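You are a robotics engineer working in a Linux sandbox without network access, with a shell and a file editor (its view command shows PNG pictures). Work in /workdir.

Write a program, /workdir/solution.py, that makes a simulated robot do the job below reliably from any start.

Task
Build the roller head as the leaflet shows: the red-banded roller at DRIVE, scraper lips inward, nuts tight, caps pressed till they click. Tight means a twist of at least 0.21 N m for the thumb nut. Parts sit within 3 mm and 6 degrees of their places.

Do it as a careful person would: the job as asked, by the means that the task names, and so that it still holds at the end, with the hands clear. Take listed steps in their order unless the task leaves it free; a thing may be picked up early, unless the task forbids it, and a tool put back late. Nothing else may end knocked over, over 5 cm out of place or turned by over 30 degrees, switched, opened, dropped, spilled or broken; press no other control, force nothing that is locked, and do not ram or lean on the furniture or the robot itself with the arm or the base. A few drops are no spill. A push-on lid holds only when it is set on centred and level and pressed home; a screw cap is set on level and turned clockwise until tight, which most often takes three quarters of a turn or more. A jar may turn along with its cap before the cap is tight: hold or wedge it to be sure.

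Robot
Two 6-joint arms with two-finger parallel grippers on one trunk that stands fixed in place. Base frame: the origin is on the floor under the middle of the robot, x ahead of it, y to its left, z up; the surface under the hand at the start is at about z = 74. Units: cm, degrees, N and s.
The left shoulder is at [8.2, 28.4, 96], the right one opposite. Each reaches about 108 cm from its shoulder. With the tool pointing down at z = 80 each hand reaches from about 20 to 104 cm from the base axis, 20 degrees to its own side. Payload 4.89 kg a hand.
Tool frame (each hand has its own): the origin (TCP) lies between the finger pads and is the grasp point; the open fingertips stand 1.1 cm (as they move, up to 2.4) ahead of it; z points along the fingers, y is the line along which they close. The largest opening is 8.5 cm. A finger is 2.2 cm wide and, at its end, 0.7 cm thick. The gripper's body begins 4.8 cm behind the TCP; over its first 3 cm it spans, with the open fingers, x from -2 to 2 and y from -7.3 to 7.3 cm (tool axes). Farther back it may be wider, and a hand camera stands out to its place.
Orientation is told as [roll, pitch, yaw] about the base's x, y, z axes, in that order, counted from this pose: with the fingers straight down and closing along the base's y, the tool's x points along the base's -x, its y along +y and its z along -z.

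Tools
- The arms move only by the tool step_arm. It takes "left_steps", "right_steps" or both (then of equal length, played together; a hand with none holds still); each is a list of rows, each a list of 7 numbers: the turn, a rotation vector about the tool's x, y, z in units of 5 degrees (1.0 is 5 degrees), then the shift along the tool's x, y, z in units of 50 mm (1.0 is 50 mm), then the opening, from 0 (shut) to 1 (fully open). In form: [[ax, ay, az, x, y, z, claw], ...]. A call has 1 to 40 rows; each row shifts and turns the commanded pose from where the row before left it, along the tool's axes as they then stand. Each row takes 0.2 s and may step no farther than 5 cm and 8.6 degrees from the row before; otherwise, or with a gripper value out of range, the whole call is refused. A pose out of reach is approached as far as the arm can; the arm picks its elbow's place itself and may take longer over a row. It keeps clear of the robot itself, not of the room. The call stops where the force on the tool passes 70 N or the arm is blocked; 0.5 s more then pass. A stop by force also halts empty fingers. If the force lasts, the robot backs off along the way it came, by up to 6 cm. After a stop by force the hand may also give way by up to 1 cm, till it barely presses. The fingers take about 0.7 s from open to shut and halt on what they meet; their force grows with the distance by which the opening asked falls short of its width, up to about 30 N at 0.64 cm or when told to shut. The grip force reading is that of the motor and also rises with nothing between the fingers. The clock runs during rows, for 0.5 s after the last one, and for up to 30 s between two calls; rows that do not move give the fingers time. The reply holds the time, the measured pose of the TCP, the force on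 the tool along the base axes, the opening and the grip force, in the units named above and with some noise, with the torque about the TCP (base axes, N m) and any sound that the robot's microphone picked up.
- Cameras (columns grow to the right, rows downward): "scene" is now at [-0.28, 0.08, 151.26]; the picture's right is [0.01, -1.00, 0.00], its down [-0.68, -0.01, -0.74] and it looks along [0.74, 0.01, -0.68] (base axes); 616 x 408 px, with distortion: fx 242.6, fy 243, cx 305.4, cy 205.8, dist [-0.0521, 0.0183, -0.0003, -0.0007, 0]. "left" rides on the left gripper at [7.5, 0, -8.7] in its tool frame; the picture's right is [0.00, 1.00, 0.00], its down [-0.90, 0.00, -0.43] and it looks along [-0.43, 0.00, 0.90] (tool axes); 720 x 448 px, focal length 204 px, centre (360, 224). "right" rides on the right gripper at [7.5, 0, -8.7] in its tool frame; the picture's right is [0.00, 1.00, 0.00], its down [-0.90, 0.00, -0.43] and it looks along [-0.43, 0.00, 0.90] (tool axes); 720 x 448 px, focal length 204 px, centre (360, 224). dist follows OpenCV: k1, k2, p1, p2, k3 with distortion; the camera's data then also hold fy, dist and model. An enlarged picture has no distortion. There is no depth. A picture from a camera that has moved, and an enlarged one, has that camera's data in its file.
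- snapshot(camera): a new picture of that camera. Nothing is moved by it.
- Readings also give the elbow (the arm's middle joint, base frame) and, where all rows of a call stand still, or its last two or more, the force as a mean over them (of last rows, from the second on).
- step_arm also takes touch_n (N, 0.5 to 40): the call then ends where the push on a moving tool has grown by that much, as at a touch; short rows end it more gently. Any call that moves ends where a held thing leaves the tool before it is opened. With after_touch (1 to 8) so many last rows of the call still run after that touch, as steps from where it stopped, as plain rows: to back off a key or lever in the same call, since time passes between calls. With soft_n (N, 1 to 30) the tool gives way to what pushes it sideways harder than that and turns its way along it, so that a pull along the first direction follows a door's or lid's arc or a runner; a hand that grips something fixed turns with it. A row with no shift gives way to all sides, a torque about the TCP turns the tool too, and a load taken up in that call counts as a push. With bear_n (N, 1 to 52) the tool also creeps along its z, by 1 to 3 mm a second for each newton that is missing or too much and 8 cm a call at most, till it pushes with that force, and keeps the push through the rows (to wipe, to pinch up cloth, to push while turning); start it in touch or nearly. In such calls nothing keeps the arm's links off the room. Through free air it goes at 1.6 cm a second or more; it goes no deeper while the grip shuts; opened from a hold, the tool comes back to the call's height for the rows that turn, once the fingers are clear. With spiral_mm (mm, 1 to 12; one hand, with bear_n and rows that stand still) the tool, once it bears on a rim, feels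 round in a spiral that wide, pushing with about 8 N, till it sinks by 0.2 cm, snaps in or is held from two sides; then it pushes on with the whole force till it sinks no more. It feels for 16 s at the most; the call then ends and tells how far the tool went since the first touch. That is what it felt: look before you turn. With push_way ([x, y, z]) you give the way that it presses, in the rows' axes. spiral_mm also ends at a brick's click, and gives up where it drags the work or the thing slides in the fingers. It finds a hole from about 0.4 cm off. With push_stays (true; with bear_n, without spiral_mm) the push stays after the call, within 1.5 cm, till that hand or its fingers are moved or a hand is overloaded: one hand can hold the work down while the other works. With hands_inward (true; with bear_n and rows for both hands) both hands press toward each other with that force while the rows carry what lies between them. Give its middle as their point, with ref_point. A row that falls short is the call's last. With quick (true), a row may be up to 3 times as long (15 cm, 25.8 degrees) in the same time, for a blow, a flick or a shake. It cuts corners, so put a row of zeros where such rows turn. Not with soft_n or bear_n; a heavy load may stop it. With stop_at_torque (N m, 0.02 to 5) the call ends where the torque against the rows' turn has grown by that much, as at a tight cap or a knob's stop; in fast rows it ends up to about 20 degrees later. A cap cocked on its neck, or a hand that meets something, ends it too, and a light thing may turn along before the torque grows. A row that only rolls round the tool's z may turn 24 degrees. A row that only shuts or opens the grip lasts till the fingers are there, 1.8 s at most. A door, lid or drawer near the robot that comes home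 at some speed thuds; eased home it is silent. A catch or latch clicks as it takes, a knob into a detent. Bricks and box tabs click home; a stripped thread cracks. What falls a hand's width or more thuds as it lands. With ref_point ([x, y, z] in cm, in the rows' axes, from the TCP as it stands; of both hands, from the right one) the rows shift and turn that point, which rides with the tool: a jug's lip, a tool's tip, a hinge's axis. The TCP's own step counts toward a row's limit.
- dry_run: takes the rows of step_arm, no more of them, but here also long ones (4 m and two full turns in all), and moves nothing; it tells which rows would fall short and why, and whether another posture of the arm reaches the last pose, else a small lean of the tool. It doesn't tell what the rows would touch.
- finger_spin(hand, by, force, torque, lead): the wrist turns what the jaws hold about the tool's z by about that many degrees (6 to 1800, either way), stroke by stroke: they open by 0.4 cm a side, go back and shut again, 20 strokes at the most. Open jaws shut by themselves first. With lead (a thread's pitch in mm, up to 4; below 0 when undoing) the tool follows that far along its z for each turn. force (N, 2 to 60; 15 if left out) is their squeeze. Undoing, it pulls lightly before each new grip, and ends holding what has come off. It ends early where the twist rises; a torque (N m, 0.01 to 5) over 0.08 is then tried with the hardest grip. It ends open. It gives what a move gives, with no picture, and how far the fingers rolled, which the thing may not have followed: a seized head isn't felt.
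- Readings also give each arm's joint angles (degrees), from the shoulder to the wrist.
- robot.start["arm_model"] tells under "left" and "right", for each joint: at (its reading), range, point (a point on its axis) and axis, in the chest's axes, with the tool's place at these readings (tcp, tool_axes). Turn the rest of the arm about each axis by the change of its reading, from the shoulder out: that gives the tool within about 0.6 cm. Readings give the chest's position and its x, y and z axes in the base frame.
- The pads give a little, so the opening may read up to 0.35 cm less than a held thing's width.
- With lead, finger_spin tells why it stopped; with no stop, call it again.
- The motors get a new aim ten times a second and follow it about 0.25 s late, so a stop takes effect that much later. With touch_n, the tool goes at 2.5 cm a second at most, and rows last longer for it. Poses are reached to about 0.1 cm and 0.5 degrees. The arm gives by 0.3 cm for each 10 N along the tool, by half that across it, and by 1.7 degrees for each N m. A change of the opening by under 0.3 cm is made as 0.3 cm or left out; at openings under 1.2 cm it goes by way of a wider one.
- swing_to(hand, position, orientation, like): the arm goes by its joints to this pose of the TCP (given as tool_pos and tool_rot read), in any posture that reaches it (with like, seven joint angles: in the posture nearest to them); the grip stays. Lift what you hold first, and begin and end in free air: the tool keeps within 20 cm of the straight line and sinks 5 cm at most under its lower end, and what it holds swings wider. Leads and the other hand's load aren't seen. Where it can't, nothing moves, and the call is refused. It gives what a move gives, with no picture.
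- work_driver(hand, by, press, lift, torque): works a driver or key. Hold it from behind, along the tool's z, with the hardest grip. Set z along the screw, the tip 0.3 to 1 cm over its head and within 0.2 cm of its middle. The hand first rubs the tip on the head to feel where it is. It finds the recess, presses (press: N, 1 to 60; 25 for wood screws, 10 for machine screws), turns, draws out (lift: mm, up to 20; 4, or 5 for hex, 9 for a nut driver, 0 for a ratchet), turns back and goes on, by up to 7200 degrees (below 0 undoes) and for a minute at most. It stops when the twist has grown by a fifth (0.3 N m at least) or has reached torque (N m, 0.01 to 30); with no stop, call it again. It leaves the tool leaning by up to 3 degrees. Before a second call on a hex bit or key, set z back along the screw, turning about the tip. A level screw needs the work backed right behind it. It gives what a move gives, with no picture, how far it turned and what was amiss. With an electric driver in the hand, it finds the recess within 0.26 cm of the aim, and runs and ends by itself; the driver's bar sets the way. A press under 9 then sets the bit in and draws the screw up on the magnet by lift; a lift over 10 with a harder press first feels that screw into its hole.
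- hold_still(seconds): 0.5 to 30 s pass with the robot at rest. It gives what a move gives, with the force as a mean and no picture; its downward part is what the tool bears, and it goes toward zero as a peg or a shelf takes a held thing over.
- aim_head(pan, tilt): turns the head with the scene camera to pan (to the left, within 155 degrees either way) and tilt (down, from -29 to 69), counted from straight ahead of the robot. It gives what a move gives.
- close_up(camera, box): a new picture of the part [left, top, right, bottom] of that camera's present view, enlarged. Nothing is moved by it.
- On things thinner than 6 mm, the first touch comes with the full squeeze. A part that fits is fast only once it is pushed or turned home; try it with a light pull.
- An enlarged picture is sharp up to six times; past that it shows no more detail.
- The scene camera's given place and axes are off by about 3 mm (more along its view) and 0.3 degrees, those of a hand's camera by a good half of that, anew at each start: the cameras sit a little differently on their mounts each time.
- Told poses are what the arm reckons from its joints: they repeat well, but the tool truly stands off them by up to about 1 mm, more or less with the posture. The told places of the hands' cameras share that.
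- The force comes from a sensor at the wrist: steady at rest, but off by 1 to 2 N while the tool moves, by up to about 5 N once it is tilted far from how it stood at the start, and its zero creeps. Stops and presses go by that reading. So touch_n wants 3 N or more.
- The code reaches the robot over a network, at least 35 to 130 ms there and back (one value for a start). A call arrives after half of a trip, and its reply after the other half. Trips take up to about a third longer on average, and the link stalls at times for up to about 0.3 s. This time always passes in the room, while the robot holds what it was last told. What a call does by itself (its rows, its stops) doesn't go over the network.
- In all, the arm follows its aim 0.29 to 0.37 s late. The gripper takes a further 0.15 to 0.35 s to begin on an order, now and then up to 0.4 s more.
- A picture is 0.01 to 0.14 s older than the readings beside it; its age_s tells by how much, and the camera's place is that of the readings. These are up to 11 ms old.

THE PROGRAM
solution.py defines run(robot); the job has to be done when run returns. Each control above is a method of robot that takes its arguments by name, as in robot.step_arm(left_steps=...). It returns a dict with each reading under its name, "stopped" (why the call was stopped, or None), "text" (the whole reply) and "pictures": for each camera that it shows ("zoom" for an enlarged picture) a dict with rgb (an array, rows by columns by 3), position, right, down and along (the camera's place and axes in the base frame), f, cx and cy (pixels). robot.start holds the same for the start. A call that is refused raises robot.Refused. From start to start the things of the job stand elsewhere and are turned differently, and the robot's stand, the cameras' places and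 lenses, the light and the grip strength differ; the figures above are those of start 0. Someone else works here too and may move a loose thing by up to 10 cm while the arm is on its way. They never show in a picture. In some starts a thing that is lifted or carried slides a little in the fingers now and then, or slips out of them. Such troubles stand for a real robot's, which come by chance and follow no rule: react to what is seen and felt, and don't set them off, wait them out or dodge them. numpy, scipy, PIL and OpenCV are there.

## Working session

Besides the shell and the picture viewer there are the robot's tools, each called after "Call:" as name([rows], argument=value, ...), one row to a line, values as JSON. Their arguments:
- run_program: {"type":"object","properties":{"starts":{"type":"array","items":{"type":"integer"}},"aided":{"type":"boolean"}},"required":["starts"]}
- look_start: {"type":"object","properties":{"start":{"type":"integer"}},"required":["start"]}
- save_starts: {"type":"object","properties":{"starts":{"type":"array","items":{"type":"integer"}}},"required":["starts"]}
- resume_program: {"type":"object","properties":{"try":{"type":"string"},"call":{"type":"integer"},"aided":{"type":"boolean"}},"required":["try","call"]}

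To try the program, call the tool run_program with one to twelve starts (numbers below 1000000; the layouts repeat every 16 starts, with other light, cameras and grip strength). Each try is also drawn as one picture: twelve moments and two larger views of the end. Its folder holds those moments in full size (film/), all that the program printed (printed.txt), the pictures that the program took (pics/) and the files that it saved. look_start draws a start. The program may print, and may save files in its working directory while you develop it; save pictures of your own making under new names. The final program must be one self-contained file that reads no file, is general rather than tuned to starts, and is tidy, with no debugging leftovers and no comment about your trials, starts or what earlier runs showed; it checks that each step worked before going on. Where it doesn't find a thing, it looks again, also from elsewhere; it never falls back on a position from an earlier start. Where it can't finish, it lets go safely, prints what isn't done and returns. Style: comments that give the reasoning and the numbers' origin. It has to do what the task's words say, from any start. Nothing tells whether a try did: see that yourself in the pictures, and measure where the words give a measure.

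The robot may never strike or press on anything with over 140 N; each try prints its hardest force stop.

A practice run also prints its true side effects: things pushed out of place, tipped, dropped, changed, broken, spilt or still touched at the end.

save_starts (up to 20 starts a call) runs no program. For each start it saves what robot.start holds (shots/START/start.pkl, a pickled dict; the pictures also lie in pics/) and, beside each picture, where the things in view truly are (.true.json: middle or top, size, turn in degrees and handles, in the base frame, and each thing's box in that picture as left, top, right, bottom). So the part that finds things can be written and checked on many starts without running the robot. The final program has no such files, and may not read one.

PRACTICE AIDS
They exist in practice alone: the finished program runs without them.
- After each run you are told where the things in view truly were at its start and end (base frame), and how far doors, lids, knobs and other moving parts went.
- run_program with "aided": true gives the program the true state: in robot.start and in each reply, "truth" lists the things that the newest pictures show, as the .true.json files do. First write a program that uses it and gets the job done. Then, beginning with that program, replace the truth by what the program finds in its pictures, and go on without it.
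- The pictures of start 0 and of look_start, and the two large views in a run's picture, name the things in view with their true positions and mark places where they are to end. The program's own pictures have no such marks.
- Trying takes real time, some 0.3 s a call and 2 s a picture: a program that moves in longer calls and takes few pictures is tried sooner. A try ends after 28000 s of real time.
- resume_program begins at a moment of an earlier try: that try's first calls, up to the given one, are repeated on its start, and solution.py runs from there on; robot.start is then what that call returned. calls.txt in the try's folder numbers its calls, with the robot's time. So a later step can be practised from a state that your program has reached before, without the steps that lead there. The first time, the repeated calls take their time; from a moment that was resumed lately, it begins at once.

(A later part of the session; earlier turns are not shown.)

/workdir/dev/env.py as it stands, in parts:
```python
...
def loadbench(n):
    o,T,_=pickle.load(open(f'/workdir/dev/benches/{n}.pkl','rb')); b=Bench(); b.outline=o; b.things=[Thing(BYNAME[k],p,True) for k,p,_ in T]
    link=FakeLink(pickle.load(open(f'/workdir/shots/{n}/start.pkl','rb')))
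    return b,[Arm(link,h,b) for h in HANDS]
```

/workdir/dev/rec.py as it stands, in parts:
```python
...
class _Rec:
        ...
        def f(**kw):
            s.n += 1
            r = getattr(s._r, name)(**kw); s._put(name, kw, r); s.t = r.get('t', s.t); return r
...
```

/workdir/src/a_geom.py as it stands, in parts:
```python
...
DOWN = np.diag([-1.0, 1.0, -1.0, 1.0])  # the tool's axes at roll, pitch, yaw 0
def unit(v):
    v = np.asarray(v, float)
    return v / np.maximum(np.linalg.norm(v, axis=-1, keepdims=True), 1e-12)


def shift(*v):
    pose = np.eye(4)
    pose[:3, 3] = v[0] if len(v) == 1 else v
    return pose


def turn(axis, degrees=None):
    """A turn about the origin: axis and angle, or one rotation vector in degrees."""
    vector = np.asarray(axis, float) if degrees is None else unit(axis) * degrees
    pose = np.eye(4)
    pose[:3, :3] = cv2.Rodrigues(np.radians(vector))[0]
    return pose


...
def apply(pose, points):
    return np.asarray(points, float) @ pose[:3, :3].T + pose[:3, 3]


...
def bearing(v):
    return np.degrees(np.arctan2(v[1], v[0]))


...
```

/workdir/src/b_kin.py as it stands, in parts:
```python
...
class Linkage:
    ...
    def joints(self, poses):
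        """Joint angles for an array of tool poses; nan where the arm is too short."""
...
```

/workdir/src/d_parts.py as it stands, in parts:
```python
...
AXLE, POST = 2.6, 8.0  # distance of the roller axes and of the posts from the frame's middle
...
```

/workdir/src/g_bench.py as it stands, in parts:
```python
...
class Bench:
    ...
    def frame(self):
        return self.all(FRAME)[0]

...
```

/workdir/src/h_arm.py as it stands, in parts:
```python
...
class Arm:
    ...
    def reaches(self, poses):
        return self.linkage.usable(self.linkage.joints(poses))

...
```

```bash
cd /workdir && cat src/l_plan.py src/m_seats.py src/n_work.py
```

```text
# ---------------------------------------------------------------------------
# Choosing a grasp that works at both ends of a move
# ---------------------------------------------------------------------------

SPARE = 0.55  # how far each finger stands off a part before it shuts and after it opens


class Hold:
    """The tool's pose in a part's axes, with the width that it grips.

    The fingers come and go along the tool's z, and are clear of the part standoff cm back.
    """

    def __init__(self, kind, pose, width, cost=0.0):
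        self.pose, self.width, self.cost = pose, width, cost
        self.opening = round(width + 2 * SPARE, 1)
        body = apply(inverse(pose), kind.skin)
        nearest = body[abs(body[:, 0]) < PAD + 1.5, 2].min()
        self.standoff = np.clip(fingertip(width) - nearest + 1.5, 3.5, 9.0)


def holds_on(kind, width, band, spots, facings=(np.eye(4),), cost=0.0, beside=(0,)):
    """Holds on two sides of a part, width apart, that it offers in a band of heights.

    The closing line runs near one of the spots, and the tool leans about it, which is how
    an arm gains reach.  beside tells where the pads are touched, left and right of a spot.
    """
    holds, tip, height = [], fingertip(width), band[1] - band[0]
    lines = np.array([[(x, y, z) for z in np.linspace(*band, 41)] for x in beside for y in (width / 2, -width / 2)])
    aside, depth = np.array(list(itertools.product(
        (0, 0.4, -0.4, 0.75, -0.75), (*np.arange(-0.3, 0.75, 0.1), 1.0, 1.4, 2.0)))).T
    slides = np.array([shift(x, 0, z - tip) for x, z in zip(aside, depth)])
    tips = np.array([(x, y, tip, 0) for x in (-PAD, PAD) for y in (-width / 2, width / 2)])
    shut, spread = hand_balls(round(width + 0.4, 1)), hand_balls(round(width + 2 * SPARE, 1))
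    coming = np.concatenate([spread - [0, 0, back, 0] for back in (1.5, 3, 5, 7)])
    either_end = kind.same[:, 2, 2].min() < 0
    for spot, facing, lean in itertools.product(spots, facings, range(-90, 91, 10) if either_end else range(-180, 180, 10)):
        upright, base = shift(*spot[:2], 0) @ turn(Z, bearing(facing[:3, 0])), shift(spot) @ facing @ turn(Y, lean) @ DOWN
        x, _, z = np.moveaxis(apply(inverse(base) @ upright, lines) - slides[:, None, None, :3, 3], -1, 0)
        # How much of the shortest line of contact is on the pads; more than their width is no gain.
        covered = ((abs(x) < PAD - 0.1) & (z < tip - 0.03) & (z > tip - 3.6)).mean(2).min(1) * height / min(height, 2 * PAD)
        costs = cost + 8 * np.maximum(0.85 - covered, 0) ** 2 + 0.6 * abs(aside) + 0.3 * np.maximum(0.7 - depth, 0)
        # A dearer hold is worth keeping only if its tips stay farther from some floor.
        poses, shallowest = base @ slides, np.full(3, np.inf)
        reaches = (carried(inverse(upright) @ poses, tips)[..., :3] * np.sign((inverse(upright) @ base)[:3, 2].round(3))).max(1)
        for index in np.argsort(costs):
            if covered[index] > 0.27 and (reaches[index] < shallowest - 0.07).any():
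                balls = carried(poses[index, None], np.concatenate([shut, coming]))[0]
                if (kind.shape.distance(balls[:, :3]) - balls[:, 3] > np.where(balls[:, 3] > 0, 0.4, 0.1)).all():
                    holds.append(Hold(kind, poses[index], width, costs[index]))
                    shallowest = np.minimum(shallowest, reaches[index])
    return holds


@functools.lru_cache(maxsize=None)
def holds_of(kind):
    """All holds of a kind, but for those that its symmetry gives."""
    if kind in (DRIVE, IDLE):
        return (holds_on(kind, 1.2, (10.6, SQUARE_FOOT), [11.6 * Z])
                + holds_on(kind, 5.0, (1.7, 10.5), [z * Z for z in (6.5, 8.0, 9.3)], cost=1.0))
    if kind is SCRAPER:
        return (holds_on(kind, 2.0, (0, 9.6), [z * Z for z in (6.0, 8.2)], spins(360, 180))
                + holds_on(kind, 3.76, (0, 9.6), [(0.88, 0, 8.6)], [turn(Z, 90), turn(Z, -90)], 3.0))
    if kind is PLATE:  # a skew grip bites on two opposite edges; it serves only to gain reach
        spots = [(x, 0, 0.5) for x in (0, 2.6, -2.6, 7.3, -7.3)]
        return [hold for skew in (0, 8, -8, 12, -12, 15, -15) for hold in holds_on(
            kind, 5.4, (0, 1.0), spots, [turn(X, skew)], abs(skew) / 2, (-0.3, 0.3))]
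    if kind is GEAR:  # best with each pad on two teeth, so that it cannot rock
        return (holds_on(kind, 5.75, (0, 1.0), [0.5 * Z], [turn(Z, TOOTH / 2) @ spin for spin in spins(90, TOOTH)],
                         beside=(-0.55, 0.55))
                + holds_on(kind, 5.8, (0, 1.0), [0.5 * Z], spins(90, TOOTH), 3.0))
    if kind is SPROCKET:
        return holds_on(kind, 2.4, (0.4, 1.35), [0.9 * Z], spins(90, 15))
    if kind is BUSH:
        return holds_on(kind, 2.6, (1.0, 1.8), [1.4 * Z])
    if kind is NUT:
        return holds_on(kind, 2.8, (0.5, 1.5), [1.0 * Z])
    return holds_on(kind, 1.8, (0, 1.2), [0.6 * Z])


def crowding(gaps):
    """What it costs to pass so near some things (the first axis); infinite at a touch."""
    return np.where(gaps > 0.07, (0.25 / (np.maximum(gaps, 0) + 0.15)) ** 2, np.inf).sum(0)


class Berth:
    """One end of a move: an arm at a part's pose, which the part leaves or joins from rise cm above.

    There is a row for each hold, and a column for each of the part's symmetries and each height
    from which it may be let drop if the fingers lack room.  strain is what the posture costs.
    The neighbours take far longer to reckon with: bounds counts in only the fingertips,
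    and best() the whole hand and arm.
    """

    STEEPEST = 62  # the tool's lean from upright at which the wrist nears the table

    def __init__(self, arm, thing, holds, pose, rise, drops=(0,), grace=0.0):
        kind, self.without, self.grace = thing.kind, [thing], grace
        self.arm, self.holds, self.pose, self.rise = arm, holds, pose, rise
        self.drops = np.repeat(drops, len(kind.same))
        self.tools = np.tile(pose @ kind.same, (len(drops), 1, 1)) @ np.array([hold.pose for hold in holds])[:, None]
        self.tools[..., 2, 3] += self.drops
        self.strain = np.full(self.tools.shape[:2], np.inf)
        lean = np.degrees(np.arccos(np.clip(-self.tools[..., 2, 2], -1, 1)))
        index = np.nonzero(lean < self.STEEPEST)
        tools, backs = self.tools[index], np.array([hold.standoff for hold in holds])[index[0]]
        joints = arm.linkage.joints([tools, self.backed(tools, backs), self.lifted(tools, rise - self.drops[index[1]])])
        # Near a limit there would be no room left to correct the aim.
        limits = 3 * (ramp(joints[..., 2], 42, 14) ** 2 + ramp(abs(joints[..., 5]), 140, 171) ** 2
                      + ramp(abs(joints[..., 4] - 90), 45, 68) ** 2).max(0)
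        # Weight beside the grip pries a part round between the pads.
        lever = np.linalg.norm((self.backed(tools, -1.5)[:, :3, 3] - apply(pose, kind.middle))[:, :2], axis=1)
        costs = limits + (lean[index] / 30) ** 2 + (lever / 3) ** 2 + abs(joints[0, :, 5]) / 600
        costs += (self.drops[index[1]] > 0) * (3 + self.drops[index[1]])
        self.strain[index] = np.where(arm.linkage.usable(joints).all(0), costs, np.inf)

    @staticmethod
    def backed(tools, backs):
        tools = tools.copy()
        tools[..., :3, 3] -= np.asarray(backs)[..., None] * tools[..., :3, 2]
        return tools

    @staticmethod
    def lifted(tools, rises):
        tools = tools.copy()
        tools[..., 2, 3] += rises
        return tools

    def bounds(self):
        bounds, widths = self.strain.copy(), np.array([round(hold.width, 1) for hold in self.holds])
        for width in np.unique(widths):
            index = np.isfinite(bounds) & (widths == width)[:, None]
            tips = hand_balls(width)[hand_balls(width)[:, 2] == fingertip(width)]
            if index.any():
                bounds[index] += crowding(self.arm.bench.gaps(carried(self.tools[index], tips), self.without) + self.grace)
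        return bounds

    def best(self, index, limit=np.inf):
        """The least cost under limit with which a hold can be used here, and the column for it."""
        hold, best, order = self.holds[index], (np.inf, None), np.argsort(self.bounds[index])
        for some in (order[:2], order[2:7], order[7:]):
            some = some[self.bounds[index, some] < min(limit, best[0])]
            if not len(some):
                break
            tools = self.tools[index, some]
            path = [self.backed(tools, back) for back in np.linspace(0, hold.standoff, 4)]
            path += [self.lifted(tools, share * (self.rise - self.drops[some])) for share in (0, 0.5, 1)]
            openings = np.repeat([hold.opening] * 4 + [round(hold.width, 1)] * 3, len(some))
            gaps = self.arm.gaps(np.concatenate(path), openings, without=self.without)
            costs = self.strain[index, some] + crowding(gaps.reshape(len(gaps), len(path), -1).min(1) + self.grace)
            if costs.min() < best[0]:
                best = costs.min(), some[costs.argmin()]
        return best


class Move:
    """The cheapest hold with which one arm takes a part from one berth to another."""

    def __init__(self, start, end, extra=0.0, seat=None):
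        self.start, self.end, self.seat = start, end, seat
        self.arm, self.thing = start.arm, start.without[0]
        self.costs = extra + np.array([hold.cost for hold in start.holds])
        self.least = (self.costs + start.strain.min(1) + end.strain.min(1)).min()
        self.cost, self.hold, self.pick = np.inf, None, None

    def solve(self, limit=np.inf):
        if self.least >= limit:
            return self.cost
        starts = self.start.bounds.min(1)
        bounds = self.costs + starts + self.end.bounds.min(1)
        for index in np.argsort(bounds):
            limit = min(limit, self.cost - 0.1)
            if bounds[index] >= limit:
                break
            there, _ = self.end.best(index, limit - self.costs[index] - starts[index])
            here, column = self.start.best(index, limit - self.costs[index] - there) if there < limit else (np.inf, None)
            if self.costs[index] + there + here < self.cost:
                self.cost, self.hold = self.costs[index] + there + here, self.start.holds[index]
                self.pick = self.start.tools[index, column]
        return self.cost


def cheapest(moves, limit=np.inf):
    best = None
    for move in sorted(moves, key=lambda move: move.least):
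        if move.solve(limit) < limit:
            best, limit = move, move.cost
    return best


class Planner:
    """Finds the next move that brings a part to its seat, or nearer to being put there."""

    LIFT = 3.0  # frees a part from the mats' rings and pegs
    DETOUR = 6.0  # the cost of setting a part down on the way and taking it anew

    def __init__(self, bench, arms):
        self.bench, self.arms = bench, arms

    def berths(self, thing, pose, rise=LIFT, drops=(0,)):
        return [Berth(arm, thing, holds_of(thing.kind), pose, rise, drops) for arm in self.arms]

    def free_places(self, thing, rest):
        """Poses on level ground well clear of all else: near each arm, and between them."""
        bench, kind = self.bench, thing.kind
        pose = rest @ shift(-kind.middle)
        hull = apply(pose, kind.hull)
        ends, poses = np.array([hull.min(0) - 1, hull.max(0) + 1]), []
        for spot in itertools.product(np.arange(62, 96, 2.5), np.arange(-50, 51, 2.5), [0]):
            floors = [bench.floor(BUSH, end) for end in ends + spot]  # a bush rests on no rails
            if floors[0] == floors[1] and min(map(bench.inside, ends + spot)) > 3:
                poses.append(shift(spot + (floors[0] - hull[:, 2].min()) * Z) @ pose)
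        # From 3 cm over the footprint nothing is nearer than the floor, if the place is free.
        footprint = np.unique(np.round(apply(pose, kind.skin)[:, :2]), axis=0)
        balls = np.array([[*pose[:2, 3], pose[2, 3] + 3, 0] for pose in np.array(poses) @ inverse(pose) @ shift(hull[:, 2].min() * Z)])
        poses = np.array(poses)[bench.gaps(balls[:, None] + np.pad(footprint, ((0, 0), (0, 2))), [thing]).min(0) > 2.6]
        left, right = (np.linalg.norm(poses[:, :3, 3] - arm.linkage.base, axis=1) for arm in self.arms)
        measures = (np.maximum(left, right), left + 0.5 * right, right + 0.5 * left, left, right) if len(poses) else ()
        return poses[sorted({far.argmin() for far in measures})]

    def next_move(self, things, seats):
        # Parts near the frame go first: they get harder to reach as it is built up.
        apart = [np.linalg.norm(thing.middle - self.bench.frame.middle) / 5 for thing in things]
        starts = {thing: self.berths(thing, thing.pose) for thing in things}
        ends = {(thing, seat): self.berths(thing, seat.pose(), seat.rise, seat.drops) for thing in things for seat in seats}
        extra = dict(zip(things, np.minimum(apart - min(apart), 4)))
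        best = cheapest([Move(*pair, extra[thing], seat) for thing, seat in ends for pair in zip(starts[thing], ends[thing, seat])])
        limit = (best.cost if best else 80) - self.DETOUR
        for thing in things if limit > 4 else ():
            detour, cost = self.detour(thing, starts[thing], [end for seat in seats for end in ends[thing, seat]], limit - extra[thing])
            if detour:
                best, limit = detour, cost + extra[thing]
        if not best:
            raise Trouble(f"no way to take the {things[0].kind.name}")
        return best

    def detour(self, thing, starts, ends, limit):
        """The first leg of the cheapest way by a free place, and the cost of the whole way."""
        kind, best, ways = thing.kind, None, []
        rests = spins({PLATE: 180, SCRAPER: 360}.get(kind, 30), 30)
        if thing.tilt > 45:  # it may have to be laid down once more, pointing another way
            rests += [spin @ turn(Y, 90) @ turn(Z, 90) for spin in spins(360, 45)]
        for rest in rests:
            upright = rest[2, 2] > 0.5
            wobbly = 6.0 * (upright and kind in (DRIVE, IDLE))  # on a foot 1 cm wide
            for pose in self.free_places(thing, rest):
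                stops = self.berths(thing, pose, drops=(0, 1.0 if kind is PLATE else 0.4))
                legs = [[Move(*pair, wobbly) for pair in zip(starts, stops)],
                        [Move(*pair) for pair in zip(itertools.cycle(self.berths(thing, pose)), ends)]]
                # A stop that leads to no seat may still bring the part nearer to upright.
                blind = 30 + 10 * (not upright) if thing.tilt > (45 if upright else 135) else np.inf
                ways.append((min(move.least for move in legs[0]) + min(blind, *(move.least for move in legs[1])), blind, legs))
        for least, blind, legs in sorted(ways, key=lambda way: way[0]):
            first = least < limit - 1 and cheapest(legs[0], limit)
            if first:
                second = cheapest(legs[1], limit - first.cost)
                cost = first.cost + (second.cost if second else blind)
                if cost < limit:
                    best, limit = first, cost
        return best, limit


# ---------------------------------------------------------------------------
# The leaflet
# ---------------------------------------------------------------------------

class Seat:
    """Where a part belongs: its underside at x and z in the frame, entered from above top."""

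    HOVER = 1.2

    def __init__(self, bench, kind, x, z, top, yaw=0.0):
        self.bench, self.kind, self.x, self.z, self.yaw = bench, kind, x, z, yaw
        self.depth, self.rise = top - z, top - z + self.HOVER
        self.drops = {SCRAPER: (0, 2.6), PLATE: (0, 1.0)}.get(kind, (0,))  # these slide down by themselves
        self.part = None

    @property
    def name(self):
        return f"{self.kind.name}" + (f" at the {'DRIVE' if self.x > 0 else 'IDLE'} end" if self.x else "")

    @property
    def shaft(self):
        """The roller whose upper end this part goes onto, if any."""
        if abs(self.x) == AXLE and self.z >= SHOULDER:
            return self.bench.all(DRIVE if self.x > 0 else IDLE)[0]
        return None

    def pose(self):
        frame = self.bench.frame.pose
        if self.shaft:
            return self.shaft.pose @ shift(0, 0, self.z - ROLLER_FOOT)
        return frame @ shift(self.x, 0, self.z) @ turn(Z, self.yaw)


def leaflet(bench):
    """The leaflet's steps 2 to 10, each a list of seats that may be filled in any order."""
    seat = functools.partial(Seat, bench)
    rollers = {AXLE: DRIVE, -AXLE: IDLE}
    pins = {x: ROLLER_FOOT + kind.hull[:, 2].max() for x, kind in rollers.items()}
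    squares = ROLLER_FOOT + SQUARE_FOOT
    return [[seat(BUSH, x, BASE_TOP - 1, BASE_TOP) for x in rollers],
            [seat(kind, x, ROLLER_FOOT, BASE_TOP + 0.8) for x, kind in rollers.items()],
            [seat(SCRAPER, x, BASE_TOP, STUD_TOP, yaw) for x, yaw in ((POST, 180), (-POST, 0))],
            [seat(PLATE, 0, SHOULDER, pins[AXLE])],
            [seat(BUSH, x, SHOULDER, pins[x]) for x in rollers],
            [seat(NUT, x, PLATE_TOP, STUD_TOP) for x in (POST, -POST)],
            # The drive shaft's square is the longer, which leaves room to turn its gear into mesh.
            [seat(GEAR, -AXLE, squares, pins[-AXLE])],
            [seat(GEAR, AXLE, squares, pins[AXLE])],
            [seat(SPROCKET, AXLE, squares + 1.4, pins[AXLE])],
            [seat(RED_CAP, AXLE, pins[AXLE] - 1, pins[AXLE])],
            [seat(GREEN_CAP, -AXLE, pins[-AXLE] - 1, pins[-AXLE])]]


# ---------------------------------------------------------------------------
# Handling the parts
# ---------------------------------------------------------------------------

def following(kind, old, new):
    """The least move that takes a part from one pose to the like of another."""
    if len(kind.same) > 4:  # round, so its turn about its own axis means nothing
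        axes = turn_onto(old[:3, 2], new[:3, 2])
        return shift(apply(new, kind.middle)) @ axes @ shift(-apply(old, kind.middle))
    return min(new @ kind.same, key=lambda pose: gap(pose, old)[1]) @ inverse(old)


class Fitter:
    """Builds the roller head."""

    def __init__(self, robot):
        self.link, self.bench = Link(robot), Bench()
        self.arms = [Arm(self.link, hand, self.bench) for hand in HANDS]
        self.eyes = Eyes(self.link, self.bench, self.arms)
        self.planner = Planner(self.bench, self.arms)

    def pick(self, move):
        arm, thing, hold, planned = move.arm, move.thing, move.hold, move.thing.pose
        self.eyes.make_way(arm)
        arm.open_to(hold.opening + 2, wait=False)
        arm.travel(move.pick @ shift(0, 0, -hold.standoff))
        self.eyes.glance(arm, thing.middle)
        if thing not in self.bench.things:
            raise Trouble(f"the {thing.kind.name} is gone")
        fit = self.eyes.measure(thing, [arm.look(thing.hull(), 0.5)], 0.15, stiffness(0.2, 1))
        thing.pose = fit.pose
        tool = following(thing.kind, planned, thing.pose) @ move.pick
        distance, angle = gap(tool, move.pick)
        if distance > 1 or angle > 6:
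            raise Trouble(f"the {thing.kind.name} has moved")
        arm.open_to(hold.opening, wait=False)
        arm.home_in(tool @ shift(0, 0, -hold.standoff), 0.05)
        if not arm.line(tool, 0.5, touch_n=6):
            LOG("  approach stopped", difference(arm.pose, tool), arm.force)
        arm.home_in(tool, 0.04)
        arm.open_to(0)
        LOG("  gripped", arm.opening, hold.width, arm.force, self.link.reply[f"{arm.hand}_grip_force"])
        if not -0.5 < arm.opening - hold.width < 0.3:
            raise Trouble(f"the fingers missed the {thing.kind.name}")
        arm.load, arm.grasp, thing.held = thing, inverse(arm.pose) @ thing.pose, True
        self.check_grasp(arm)  # DEV
        if not arm.follow(between(arm.aim, shift(Planner.LIFT * Z) @ arm.aim, 0.6) + [shift(Planner.LIFT * Z) @ arm.aim] * 2):
            raise Trouble(f"the {thing.kind.name} did not come up")
        LOG("  lifted", arm.force)
        self.check_grasp(arm)

    def check_grasp(self, arm, views=None):
        """Measures how the part really sits in the fingers."""
        thing = arm.load
        fit = self.eyes.measure(thing, views or [arm.look(thing.hull(), 0.5)], 0.3, stiffness(0.3, 3))
        if fit.score < 0.4:
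            raise Trouble(f"the {thing.kind.name} has shifted in the fingers")
        thing.pose, arm.grasp = fit.pose, inverse(arm.pose) @ fit.pose
        LOG("    grasp middle", apply(arm.grasp, thing.kind.middle), "axis", arm.grasp[:3, 2] * 57.3)

    def line_up(self, arm, seat):
        """Measures the part in the fingers and its seat from one place, so that errors cancel."""
        bench, thing = self.bench, arm.load
        mouth = apply(seat.pose(), seat.depth * Z + circle(8))
        near = arm.look(np.concatenate([thing.hull(), mouth, mouth - 1.5 * Z]), 0.3)
        wide = arm.look(bench.frame.hull())
        self.check_grasp(arm, [near])
        fit = self.eyes.measure(bench.frame, [near, wide], 0.2, stiffness(0.2, 0.2))
        if fit.score < 0.35:
            raise Trouble("the frame has moved")
        bench.move_frame(fit.pose)
        if seat.shaft:
            seat.shaft.pose = self.eyes.measure(seat.shaft, [near], 0.1, stiffness([0.02, 0.02, 0.02], [0.3, 0.3, 4])).pose

    def place(self, move):
        arm, thing, seat = move.arm, move.thing, move.seat
        hold = Hold(thing.kind, inverse(arm.grasp), move.hold.width)
        berth = Berth(arm, thing, [hold], move.end.pose, move.end.rise, np.unique(move.end.drops), 0.15)
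        cost, column = berth.best(0)
        if column is None:
            raise Trouble(f"the {thing.kind.name} sits badly in the fingers")
        drop = berth.drops[column]
        goal = shift(-drop * Z) @ berth.tools[0, column] @ arm.grasp
        arm.travel(shift(berth.rise * Z) @ goal @ inverse(arm.grasp))
        if seat:
            for _ in range(3):
                self.line_up(arm, seat)
                goal = following(thing.kind, goal, seat.pose()) @ goal
                tool = shift(berth.rise * Z) @ goal @ inverse(arm.grasp)
                far = gap(arm.pose, tool)
                arm.home_in(tool)
                if far[0] < 0.25 and far[1] < 2:
                    break
        else:
            self.check_grasp(arm)
        self.lower(arm, shift(drop * Z) @ goal)
        arm.open_to(hold.opening)
        arm.load, thing.held, thing.pose, thing.built = None, False, goal, bool(seat)
        arm.line(arm.aim @ shift(0, 0, -hold.standoff), 1.0)
        if seat:
            seat.part = thing
            self.eyes.measure(thing, [arm.look(thing.hull(), 0.5)], 0.2, stiffness(0.2, 3))
        else:
            thing.inspected = False

    def lower(self, arm, goal):
        tool, rest = goal @ inverse(arm.grasp), arm.force
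        done = arm.line(shift(-0.15 * Z) @ tool, 0.4, touch_n=6)
        LOG("  lowered", done, difference(arm.pose, tool) * [10, 10, 10, 1, 1, 1], arm.force - rest, self.link.reply["stopped"])
        arm.wait(3)
        LOG("  then", difference(arm.pose, tool) * [10, 10, 10, 1, 1, 1], arm.force - rest)
        if arm.pose[2, 3] - tool[2, 3] > 0.15:
            raise Trouble("stuck")

    def fill(self, seats):
        """Makes one move toward filling one of these seats."""
        bench, kind = self.bench, seats[0].kind
        things = [thing for thing in bench.all(kind) if thing.loose]
        move = self.planner.next_move(things, [seat for seat in seats if seat.kind is kind])
        if not move.thing.inspected:
            self.eyes.inspect(apply(move.thing.pose, kind.core), [move.thing])
            return
        LOG("MOVE", kind.name, move.arm.hand, move.seat and move.seat.name, round(move.cost, 1), "lean", round(angle_between(move.pick[:3, 2], -Z)))
        self.pick(move)
        self.place(move)
```

```bash
cd /workdir && cat dev/build.sh dev/rec.py dev/x3.py dev/lg.sh dev/env.py dev/tp.py; ls dev runs | head -80
```

```text
#!/bin/bash
# build.sh final | build.sh [extra files after src, e.g. experiments]
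cd /workdir
if [ "$1" = final ]; then cat src/*.py | grep -v -e '^ *LOG(' -e '# DEV$' > solution.py
else cat src/*.py "$@" dev/rec.py > solution.py; fi
python -m py_compile solution.py && wc -l solution.py


# ==== development wrapper: records every call for offline replay ====
import pickle as _pk, time as _tm, traceback as _tb, builtins as _bi
class _Rec:
    def __init__(s, robot):
        s._r = robot; s.start = robot.start; s.Refused = robot.Refused; s.f = open('rec.pkl', 'wb'); s.n = 0; s.t = 0
        s._put('start', {}, robot.start)
    def _put(s, name, kw, r):
        q = dict(r); q['pictures'] = {k: {**p, 'rgb': cv2.imencode('.png', p['rgb'])[1]} for k, p in r.get('pictures', {}).items()}
        _pk.dump((name, kw, q), s.f); s.f.flush()
    def __getattr__(s, name):
        def f(**kw):
            s.n += 1
            r = getattr(s._r, name)(**kw); s._put(name, kw, r); s.t = r.get('t', s.t); return r
        return f
_log = None; _rec = None
def LOG(*a):
    print(f"[{_rec.n} t{_rec.t:.0f} c{_tm.process_time():.0f}]", *a, file=_log, flush=True)
_main = run
def run(robot):
    global _log, _rec
    np.set_printoptions(precision=2, suppress=True, linewidth=200)
    _log = open('log.txt', 'w'); _rec = _Rec(robot)
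    try: _main(_rec)
    except Exception:
        LOG(_tb.format_exc()); print('CRASH', _tb.format_exc()[-400:])
    LOG('end')
def run(robot):
    F=Fitter(robot); F.eyes.survey(); F.eyes.calibrate()
    for step in leaflet(F.bench)[:5]:
        while any(not s.part for s in step):
            F.fill([s for s in step if not s.part])
#!/bin/bash
# lg.sh RUNGLOB [grep -v patterns...] : compact log
d=$(ls -d /workdir/runs/$1* | tail -1); shift
sed -n '/MOVE/,$p' $d/log.txt | grep -v -e review -e ' share .* worth' "$@" | sed -E 's/ c[0-9]+\]/]/; s/ +/ /g; s/\[ /[/g; s/ \]/]/g' | cut -c1-200
import glob,pickle,json,sys,time,os
import numpy as np
np.set_printoptions(precision=2, suppress=True, linewidth=200)
def LOG(*a): print(*a)
for _f in sorted(glob.glob('/workdir/src/*.py')): exec(compile(open(_f).read(),_f,'exec'))
def records(d):
    if not os.path.isdir(d): d=sorted(glob.glob(f'/workdir/runs/{d}*'))[-1]
    f=open(d+'/rec.pkl','rb')
    while True:
        try: yield pickle.load(f)
        except (EOFError,pickle.UnpicklingError): return
def decoded(r): return {**r,'pictures':{k:{**p,'rgb':cv2.imdecode(p['rgb'],1)} for k,p in r['pictures'].items()}}
def overlay(v,things,k=1,gamma=1,col=(0,0,255)):
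    im=cv2.resize(np.uint8(255*(v.rgb[...,::-1]/255)**gamma),None,fx=k,fy=k,interpolation=cv2.INTER_CUBIC)
    for shape,pose in things:
        for p in v.outline(shape,pose,600)[1]: cv2.circle(im,tuple(np.round(((p+.5)*k-.5)*8).astype(int)),5,col,-1,cv2.LINE_AA,3)
    return im
def grid(ims,cols,out='dev/a.png',size=None):
    w,h=size or (max(i.shape[1] for i in ims),max(i.shape[0] for i in ims)); o=[]
    for i in ims:
        k=min(w/i.shape[1],h/i.shape[0]); i=cv2.resize(i,None,fx=k,fy=k,interpolation=cv2.INTER_AREA if k<1 else cv2.INTER_CUBIC)[:h,:w]
        c=np.zeros((h,w,3),np.uint8); c[:i.shape[0],:i.shape[1]]=i; o.append(c)
    while len(o)%cols: o.append(o[0]*0)
    cv2.imwrite(out,np.vstack([np.hstack(o[i:i+cols]) for i in range(0,len(o),cols)]))
def loadviews(d):
    T,S=pickle.load(open(sorted(glob.glob(f'/workdir/runs/{d}*'))[-1]+'/views.pkl','rb'))
    for e in S:
        e['view']=View(cv2.imdecode(e['png'],1),e['pose'],e['f'],e['c'],[(finger_shape(8.5),e['tool']@SIDEWAYS)] if 'tool' in e else [])
    return T,S
KINDS={'roller head frame':FRAME,'bronze bush':BUSH,'idle roller':IDLE,'drive roller':DRIVE,'roller scraper':SCRAPER,'bearing plate':PLATE,'thumb nut':NUT,'nylon gear':GEAR,'chain sprocket':SPROCKET,'green shaft cap':GREEN_CAP,'red shaft cap':RED_CAP}
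def truepose(t):
    k=KINDS[t['name']]; R=turn(Z,t['yaw']); c=(k.hull.min(0)+k.hull.max(0))/2
    return shift(t['centre'])@R@shift(-c)
BYNAME={k.name:k for k in (*FIXTURES,FRAME,*PARTS)}
class FakeLink:
    def __init__(s,start): s.robot=s; s.start=start; s.reply=dict(start)
def loadbench(n):
    o,T,_=pickle.load(open(f'/workdir/dev/benches/{n}.pkl','rb')); b=Bench(); b.outline=o; b.things=[Thing(BYNAME[k],p,True) for k,p,_ in T]
    link=FakeLink(pickle.load(open(f'/workdir/shots/{n}/start.pkl','rb')))
    return b,[Arm(link,h,b) for h in HANDS]
exec(open('dev/env.py').read())
def LOG(*a): pass
def lean(p): return round(angle_between(p[:3,2],-Z))
for n in map(int,sys.argv[1:]):
    b,arms=loadbench(n); P=Planner(b,arms); out=[]; t0=time.time()
    for step in leaflet(b):
        while any(not s.part for s in step):
            seats=[s for s in step if not s.part]; seats=[s for s in seats if s.kind is seats[0].kind]
            things=[t for t in b.all(seats[0].kind) if t.loose]
            if not things: out.append('NONE'); seats[0].part=1; continue
            t1=time.time()
            try: m=P.next_move(things,seats); t=m.thing; g=m.seat
            except Trouble as e: out.append(f'!!{e}'); t=things[0]; g=seats[0]; t.pose=g.pose(); t.built=True; g.part=t; continue
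            i=m.start.holds.index(m.hold); j=m.end.best(i)[1]; tool=m.end.tools[i,j]; grasp=inverse(m.pick)@t.pose
            t.pose=shift(0,0,-m.end.drops[j])@tool@grasp
            seat=isinstance(g,Seat)
            if seat: t.built=True; g.part=t
            out.append(f"{'' if seat else '>>'}{t.kind.name[:3]}{m.arm.hand[0].upper()}{m.cost:.1f}({lean(m.pick)},{lean(tool)}){'d' if m.end.drops[j] else ''}"+(f'[{time.time()-t1:.0f}s]' if time.time()-t1>5 else ''))
            if len(out)>30: break
    print(n,f'{time.time()-t0:.0f}s',' '.join(out),flush=True)
dev:
a.png
b.png
benches
build.sh
dimfit.py
dimfit2.py
dims.py
dims2.py
env.py
lay.png
lay.py
lg.sh
mkb.py
mont.py
pb.py
rec.py
t1.py
t2.py
t3.py
t4.py
tf.py
th.py
tm.py
tp.py
why.py
x1.py
x2.py
x3.py
x4.py
xlib.py

runs:
002_start0
003_start0
004_start13
005_start0
005_start1
006_start13
006_start14
007_start18
008_start18
009_start17
009_start19
009_start21
009_start22
009_start23
009_start27
009_start28
009_start29
009_start30
009_start31
010_start16
010_start20
010_start24
010_start25
010_start26
011_start0
012_start0
```

View /workdir/start0/pics/000_scene.png

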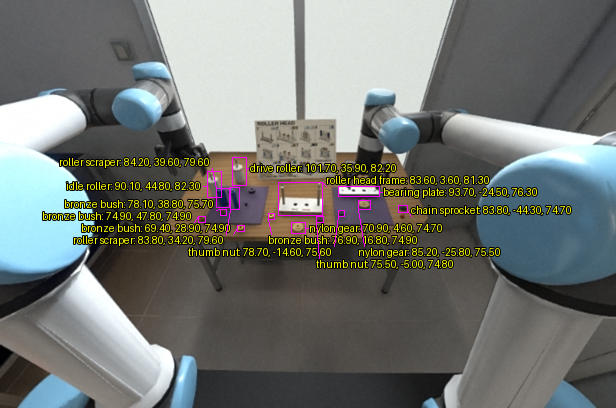

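```bash
cd /workdir; dev/lg.sh 011 -e home_in | head -90; cat dev/x4.py
```

```text
[31 t61] MOVE bush left bush at the IDLE end 1.1 lean 0
[35 t74] measure bush score 0.82 share 1.00 mm/deg [-0.35 -0.36 0.09 -0.04 0.62 -0.]
[45 t86] gripped 2.56 2.6 [0.22 -0.07 0.58] 30.3
[46 t86] measure bush score 0.80 share 0.83 mm/deg [0.19 -0.06 0.33 0.06 -0.41 -0.]
[46 t86] grasp middle [-0.06 0. 2.52] axis [0.18 -0.42 -57.3]
[47 t89] lifted [0.16 0.03 -0.47]
[48 t89] measure bush score 0.78 share 0.83 mm/deg [0.09 -0.01 -0.11 -0.04 -0.07 0.]
[48 t89] grasp middle [-0.07 0. 2.53] axis [0.26 -0.39 -57.3]
[51 t93] measure bush score 0.75 share 0.83 mm/deg [-0.12 0.11 0.26 0.1 -0. -0.]
[51 t93] grasp middle [-0.05 0. 2.51] axis [0.21 -0.47 -57.3]
[51 t93] measure frame score 0.64 share 0.60 mm/deg [0.26 0.68 0.33 0.17 0.01 0.06]
[56 t100] lowered True [-0.59 -0.21 0.47 0.1 -0.36 -0.16] [-0.5 0. 3.1] None
[57 t101] then [-0.49 -0.21 0.47 0.1 -0.36 -0.16] [-0.43 0.22 3.4]
[60 t104] measure bush score 0.85 share 0.98 mm/deg [-0.08 -0.42 0.06 -0.37 0. -0.]
[60 t104] MOVE bush left bush at the DRIVE end 1.1 lean 0
[63 t108] measure bush score 0.82 share 1.00 mm/deg [-0.37 0.07 0.18 0.09 0.56 -0.]
[73 t121] gripped 2.56 2.6 [0.28 0.35 0.31] 29.8
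[74 t121] measure bush score 0.79 share 0.83 mm/deg [0.06 -0.13 0.39 -0.1 -0.37 0.]
[74 t121] grasp middle [0.04 -0. 2.59] axis [0.44 0.23 -57.3]
[75 t123] lifted [0.52 -0.07 -0.56]
[76 t123] measure bush score 0.78 share 0.83 mm/deg [0.1 0.01 -0.16 0.04 -0. -0.]
[76 t123] grasp middle [0.03 -0. 2.61] axis [0.44 0.18 -57.3]
[79 t128] measure bush score 0.75 share 0.83 mm/deg [-0.14 0.1 0.29 0.07 0.02 0.]
[79 t128] grasp middle [0.05 -0. 2.58] axis [0.4 0.14 -57.3]
[79 t128] measure frame score 0.71 share 0.59 mm/deg [-0.24 -0.03 0.06 -0.26 -0. -0.11]
[84 t135] lowered True [0.05 -0.37 0.45 -0.06 -0.08 0.24] [-1. -0.3 3.] None
[85 t136] then [0.05 -0.37 0.45 -0.06 -0.08 0.24] [-0.84 -0.27 3.2]
[88 t139] measure bush score 0.85 share 0.98 mm/deg [0.2 -0.7 0.02 -0.08 0.04 -0.]
[90 t145] MOVE drive roller left drive roller at the DRIVE end 1.2 lean 20
[93 t147] measure drive roller score 0.82 share 1.00 mm/deg [0.06 0.04 -0.06 0.03 -0. 0.28]
[102 t160] gripped 1.2 1.2 [0.31 -0.36 -0.35] 29.7
[103 t160] measure drive roller score 0.73 share 0.78 mm/deg [0. -0.16 -0.4 -0. 0.04 0.48]
[103 t160] grasp middle [1.85 0. 7.25] axis [-19.37 -0.06 -53.93]
[104 t163] lifted [0.5 -0.57 -4.41]
[105 t163] measure drive roller score 0.72 share 0.78 mm/deg [0.12 -0.09 -0.05 -0.05 -0.03 0.2]
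[105 t163] grasp middle [1.85 -0. 7.26] axis [-19.35 -0.01 -53.94]
[108 t167] measure drive roller score 0.76 share 0.78 mm/deg [-0.01 0.14 -0. 0.03 -0.01 0.35]
[108 t167] grasp middle [1.85 0.01 7.26] axis [-19.35 -0.04 -53.93]
[108 t167] measure frame score 0.82 share 0.89 mm/deg [-0.4 -0.61 0.4 0.03 0.08 0.14]
[113 t174] lowered True [0.11 -0.32 0.21 -0.17 -0.22 0.04] [0.8 0.4 4.7] None
[114 t175] then [-0.09 -0.32 0.21 -0.17 -0.22 0.04] [1.17 0.39 6.13]
[117 t179] measure drive roller score 0.82 share 1.00 mm/deg [0.19 -0.41 0.15 -0.03 -0.03 -0.35]
[119 t185] MOVE idle roller left idle roller at the IDLE end 0.3 lean 0
[122 t189] measure idle roller score 0.72 share 1.00 mm/deg [0.03 -0.01 -0.36 -0.05 0.03 1.13]
[131 t201] gripped 1.2 1.2 [-0.01 0.47 -0.16] 29.9
[132 t201] measure idle roller score 0.74 share 0.74 mm/deg [-0.19 0.17 -0.54 0.52 0.21 1.72]
[132 t201] grasp middle [0.01 0.04 7.28] axis [-0.14 -0.44 -57.3]
[133 t204] lifted [0.4 0.06 -4.14]
[134 t204] measure idle roller score 0.72 share 0.75 mm/deg [0.08 -0.08 0.04 -0.04 -0.04 0.21]
[134 t204] grasp middle [0.01 0.03 7.27] axis [-0.11 -0.4 -57.3]
[137 t209] measure idle roller score 0.73 share 0.73 mm/deg [-0.46 -0.45 0.06 -0.25 0.21 0.1]
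[137 t209] grasp middle [0.02 0.01 7.27] axis [-0.16 -0.07 -57.3]
[137 t209] measure frame score 0.78 share 0.72 mm/deg [0.57 -0.02 -0.17 -0.04 -0.15 0.02]
[142 t216] lowered True [0.91 0.38 0.11 -0.25 -0.17 0.24] [-0.2 0. 3.9] None
[143 t217] then [0.91 0.38 0.11 -0.16 -0.22 0.24] [0.12 -0.26 4.48]
[146 t221] measure idle roller score 0.72 share 1.00 mm/deg [0.3 0.31 0.49 0.02 0.07 0.13]
[146 t221] MOVE scraper left scraper at the IDLE end 0.5 lean 0
[149 t224] measure scraper score 0.94 share 1.00 mm/deg [0. 0.3 0.21 0.01 -0.08 0.01]
[159 t238] gripped 2.0 2.0 [0.31 -0.07 0.24] 30.0
[160 t238] measure scraper score 0.91 share 0.70 mm/deg [0.04 -0.39 0.2 -0.75 -0.44 -0.01]
[160 t238] grasp middle [0.05 -0.03 4.43] axis [0.28 0.67 -57.3]
[161 t240] lifted [0.05 -0.07 -0.86]
[162 t240] measure scraper score 0.93 share 0.70 mm/deg [0.13 0.07 -0.17 0.01 -0.01 -0.04]
[162 t240] grasp middle [0.03 -0.03 4.45] axis [0.29 0.67 -57.3]
[165 t244] measure scraper score 0.90 share 0.70 mm/deg [-0.03 -0.03 -0.18 0.08 0.03 -0.15]
[165 t244] grasp middle [0.02 -0.03 4.46] axis [0.21 0.7 -57.3]
[165 t244] measure frame score 0.81 share 0.51 mm/deg [-0.53 0.2 0.43 0.19 0.07 -0.16]
[170 t257] lowered False [-0.2 0.48 2.82 -0.1 0.36 -0.06] [4.5 -1.3 -0.7] stopped in row 35 (left hand): the force on the tool changed by as much as was asked; the commanded pose now lies on the row's
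[171 t258] then [-0.2 0.48 2.92 -0.1 0.36 -0.06] [4.63 -1.09 -0.59]
[171 t258] Traceback (most recent call last):
 File "solution.py", line 2017, in run
 try: _main(_rec)
 ~~~~~^^^^^^
 File "solution.py", line 1992, in run
 F.fill([s for s in step if not s.part])
 ~~~~~~^^^^^^^^^^^^^^^^^^^^^^^^^^^^^^^^^
 File "solution.py", line 1986, in fill
 self.place(move)
 ~~~~~~~~~~^^^^^^
 File "solution.py", line 1957, in place
 self.lower(arm, shift(drop * Z) @ goal)
 ~~~~~~~~~~^^^^^^^^^^^^^^^^^^^^^^^^^^^^^
 File "solution.py", line 1974, in lower
 raise Trouble("stuck")
<run_path>.Trouble: stuck

[171 t258] end
def run(robot):
    link=Link(robot); bench=Bench(); a=Arm(link,'left',bench)
    P=placed(turn(Z,27)@turn(Y,-18)@DOWN,[70.03,30.04,100.02])
    a.follow(a.sweep(a.aim,P)+[P]*4)
    def series(tag,step,n):
        for i in range(n):
            g=nudged(a.aim,np.array(step,float)); a.follow([g]*4)
            LOG(tag,difference(a.aim,P)*[10,10,10,1,1,1],difference(a.pose,P)*[10,10,10,1,1,1])
    series('0',[0]*6,1)
    series('x',[.025,0,0,0,0,0],9); series('-x',[-.025,0,0,0,0,0],6)
    series('y',[0,.13,0,0,0,0],5)
    series('z',[0,0,-.37,0,0,0],4)
    series('rz',[0,0,0,0,0,.15],7)
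    series('rx',[0,0,0,1.2,0,0],4)
```

```bash
cd /workdir && ls runs/011_start0 | head; head -12 runs/011_start0/calls.txt | cut -c1-200; tail -4 runs/011_start0/calls.txt | cut -c1-200; du -sh runs; df -h . | tail -1; cat > dev/t5.py <<'E'
exec(open('dev/env.py').read())
for n in range(16):
    b,arms=loadbench(n); f=b.frame.pose; o=[]
    for x in (POST,-POST,AXLE,-AXLE):
        best=[]
        for a in arms:
            p=apply(f,[x,0,16.5+ (2 if abs(x)<5 else 0)]); out=unit((p-a.linkage.base)*[1,1,0])
            for t in range(0,60,2):
                pose=shift(p)@turn(Z,bearing(out))@turn(Y,-t)@DOWN@shift(0,0,-1.8)
                if a.reaches(pose): best.append((t,round(a.linkage.joints(pose)[2]))); break
            else: best.append((99,0))
        o.append(min(best))
    print(n,f[:2,3].round(0),round(bearing(f[:3,0])),o)
E
OPENBLAS_NUM_THREADS=1 python dev/t5.py
```

```text
calls.txt
film
film.png
log.txt
pics
printed.txt
rec.pkl
solution.py
1 2.7 s step_arm
2 6.4 s step_arm
3 7.5 s aim_head
4 7.5 s snapshot
5 7.6 s close_up
6 7.7 s close_up
7 7.8 s close_up
8 8.0 s close_up
9 8.0 s close_up
10 8.1 s close_up
11 8.2 s close_up
12 8.3 s close_up
168 248.0 s step_arm
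169 249.1 s step_arm
170 256.9 s step_arm
171 258.2 s step_arm
648M	runs
/dev/vda        252G  2.1G   80G   3% /
0 [84.  4.] -92 [(0, 36), (0, 45), (0, 17), (0, 36)]
1 [77. -2.] -168 [(0, 62), (0, 18), (0, 49), (0, 35)]
2 [77.  0.] 151 [(0, 61), (0, 34), (0, 52), (0, 39)]
3 [ 81. -13.] -176 [(0, 33), (0, 26), (0, 61), (0, 47)]
4 [82. -8.] 0 [(4, 18), (0, 42), (0, 33), (0, 51)]
5 [79.  9.] 73 [(0, 58), (0, 48), (0, 55), (0, 29)]
6 [90. -8.] -59 [(6, 16), (2, 21), (6, 21), (4, 20)]
7 [82. -4.] -89 [(0, 52), (0, 22), (0, 43), (0, 28)]
8 [87. -6.] -90 [(0, 38), (2, 20), (0, 25), (2, 17)]
9 [86. -1.] 84 [(0, 23), (0, 37), (4, 21), (0, 18)]
10 [85. -5.] 46 [(10, 21), (0, 58), (2, 19), (0, 40)]
11 [84.  1.] -8 [(14, 17), (0, 47), (4, 15), (0, 27)]
12 [84.  8.] -158 [(0, 40), (4, 15), (0, 43), (0, 26)]
13 [87. 10.] 12 [(10, 18), (0, 22), (2, 20), (0, 38)]
14 [82. -1.] -178 [(0, 57), (10, 20), (0, 40), (0, 18)]
15 [88. -2.] -93 [(0, 30), (2, 22), (2, 17), (6, 17)]
```

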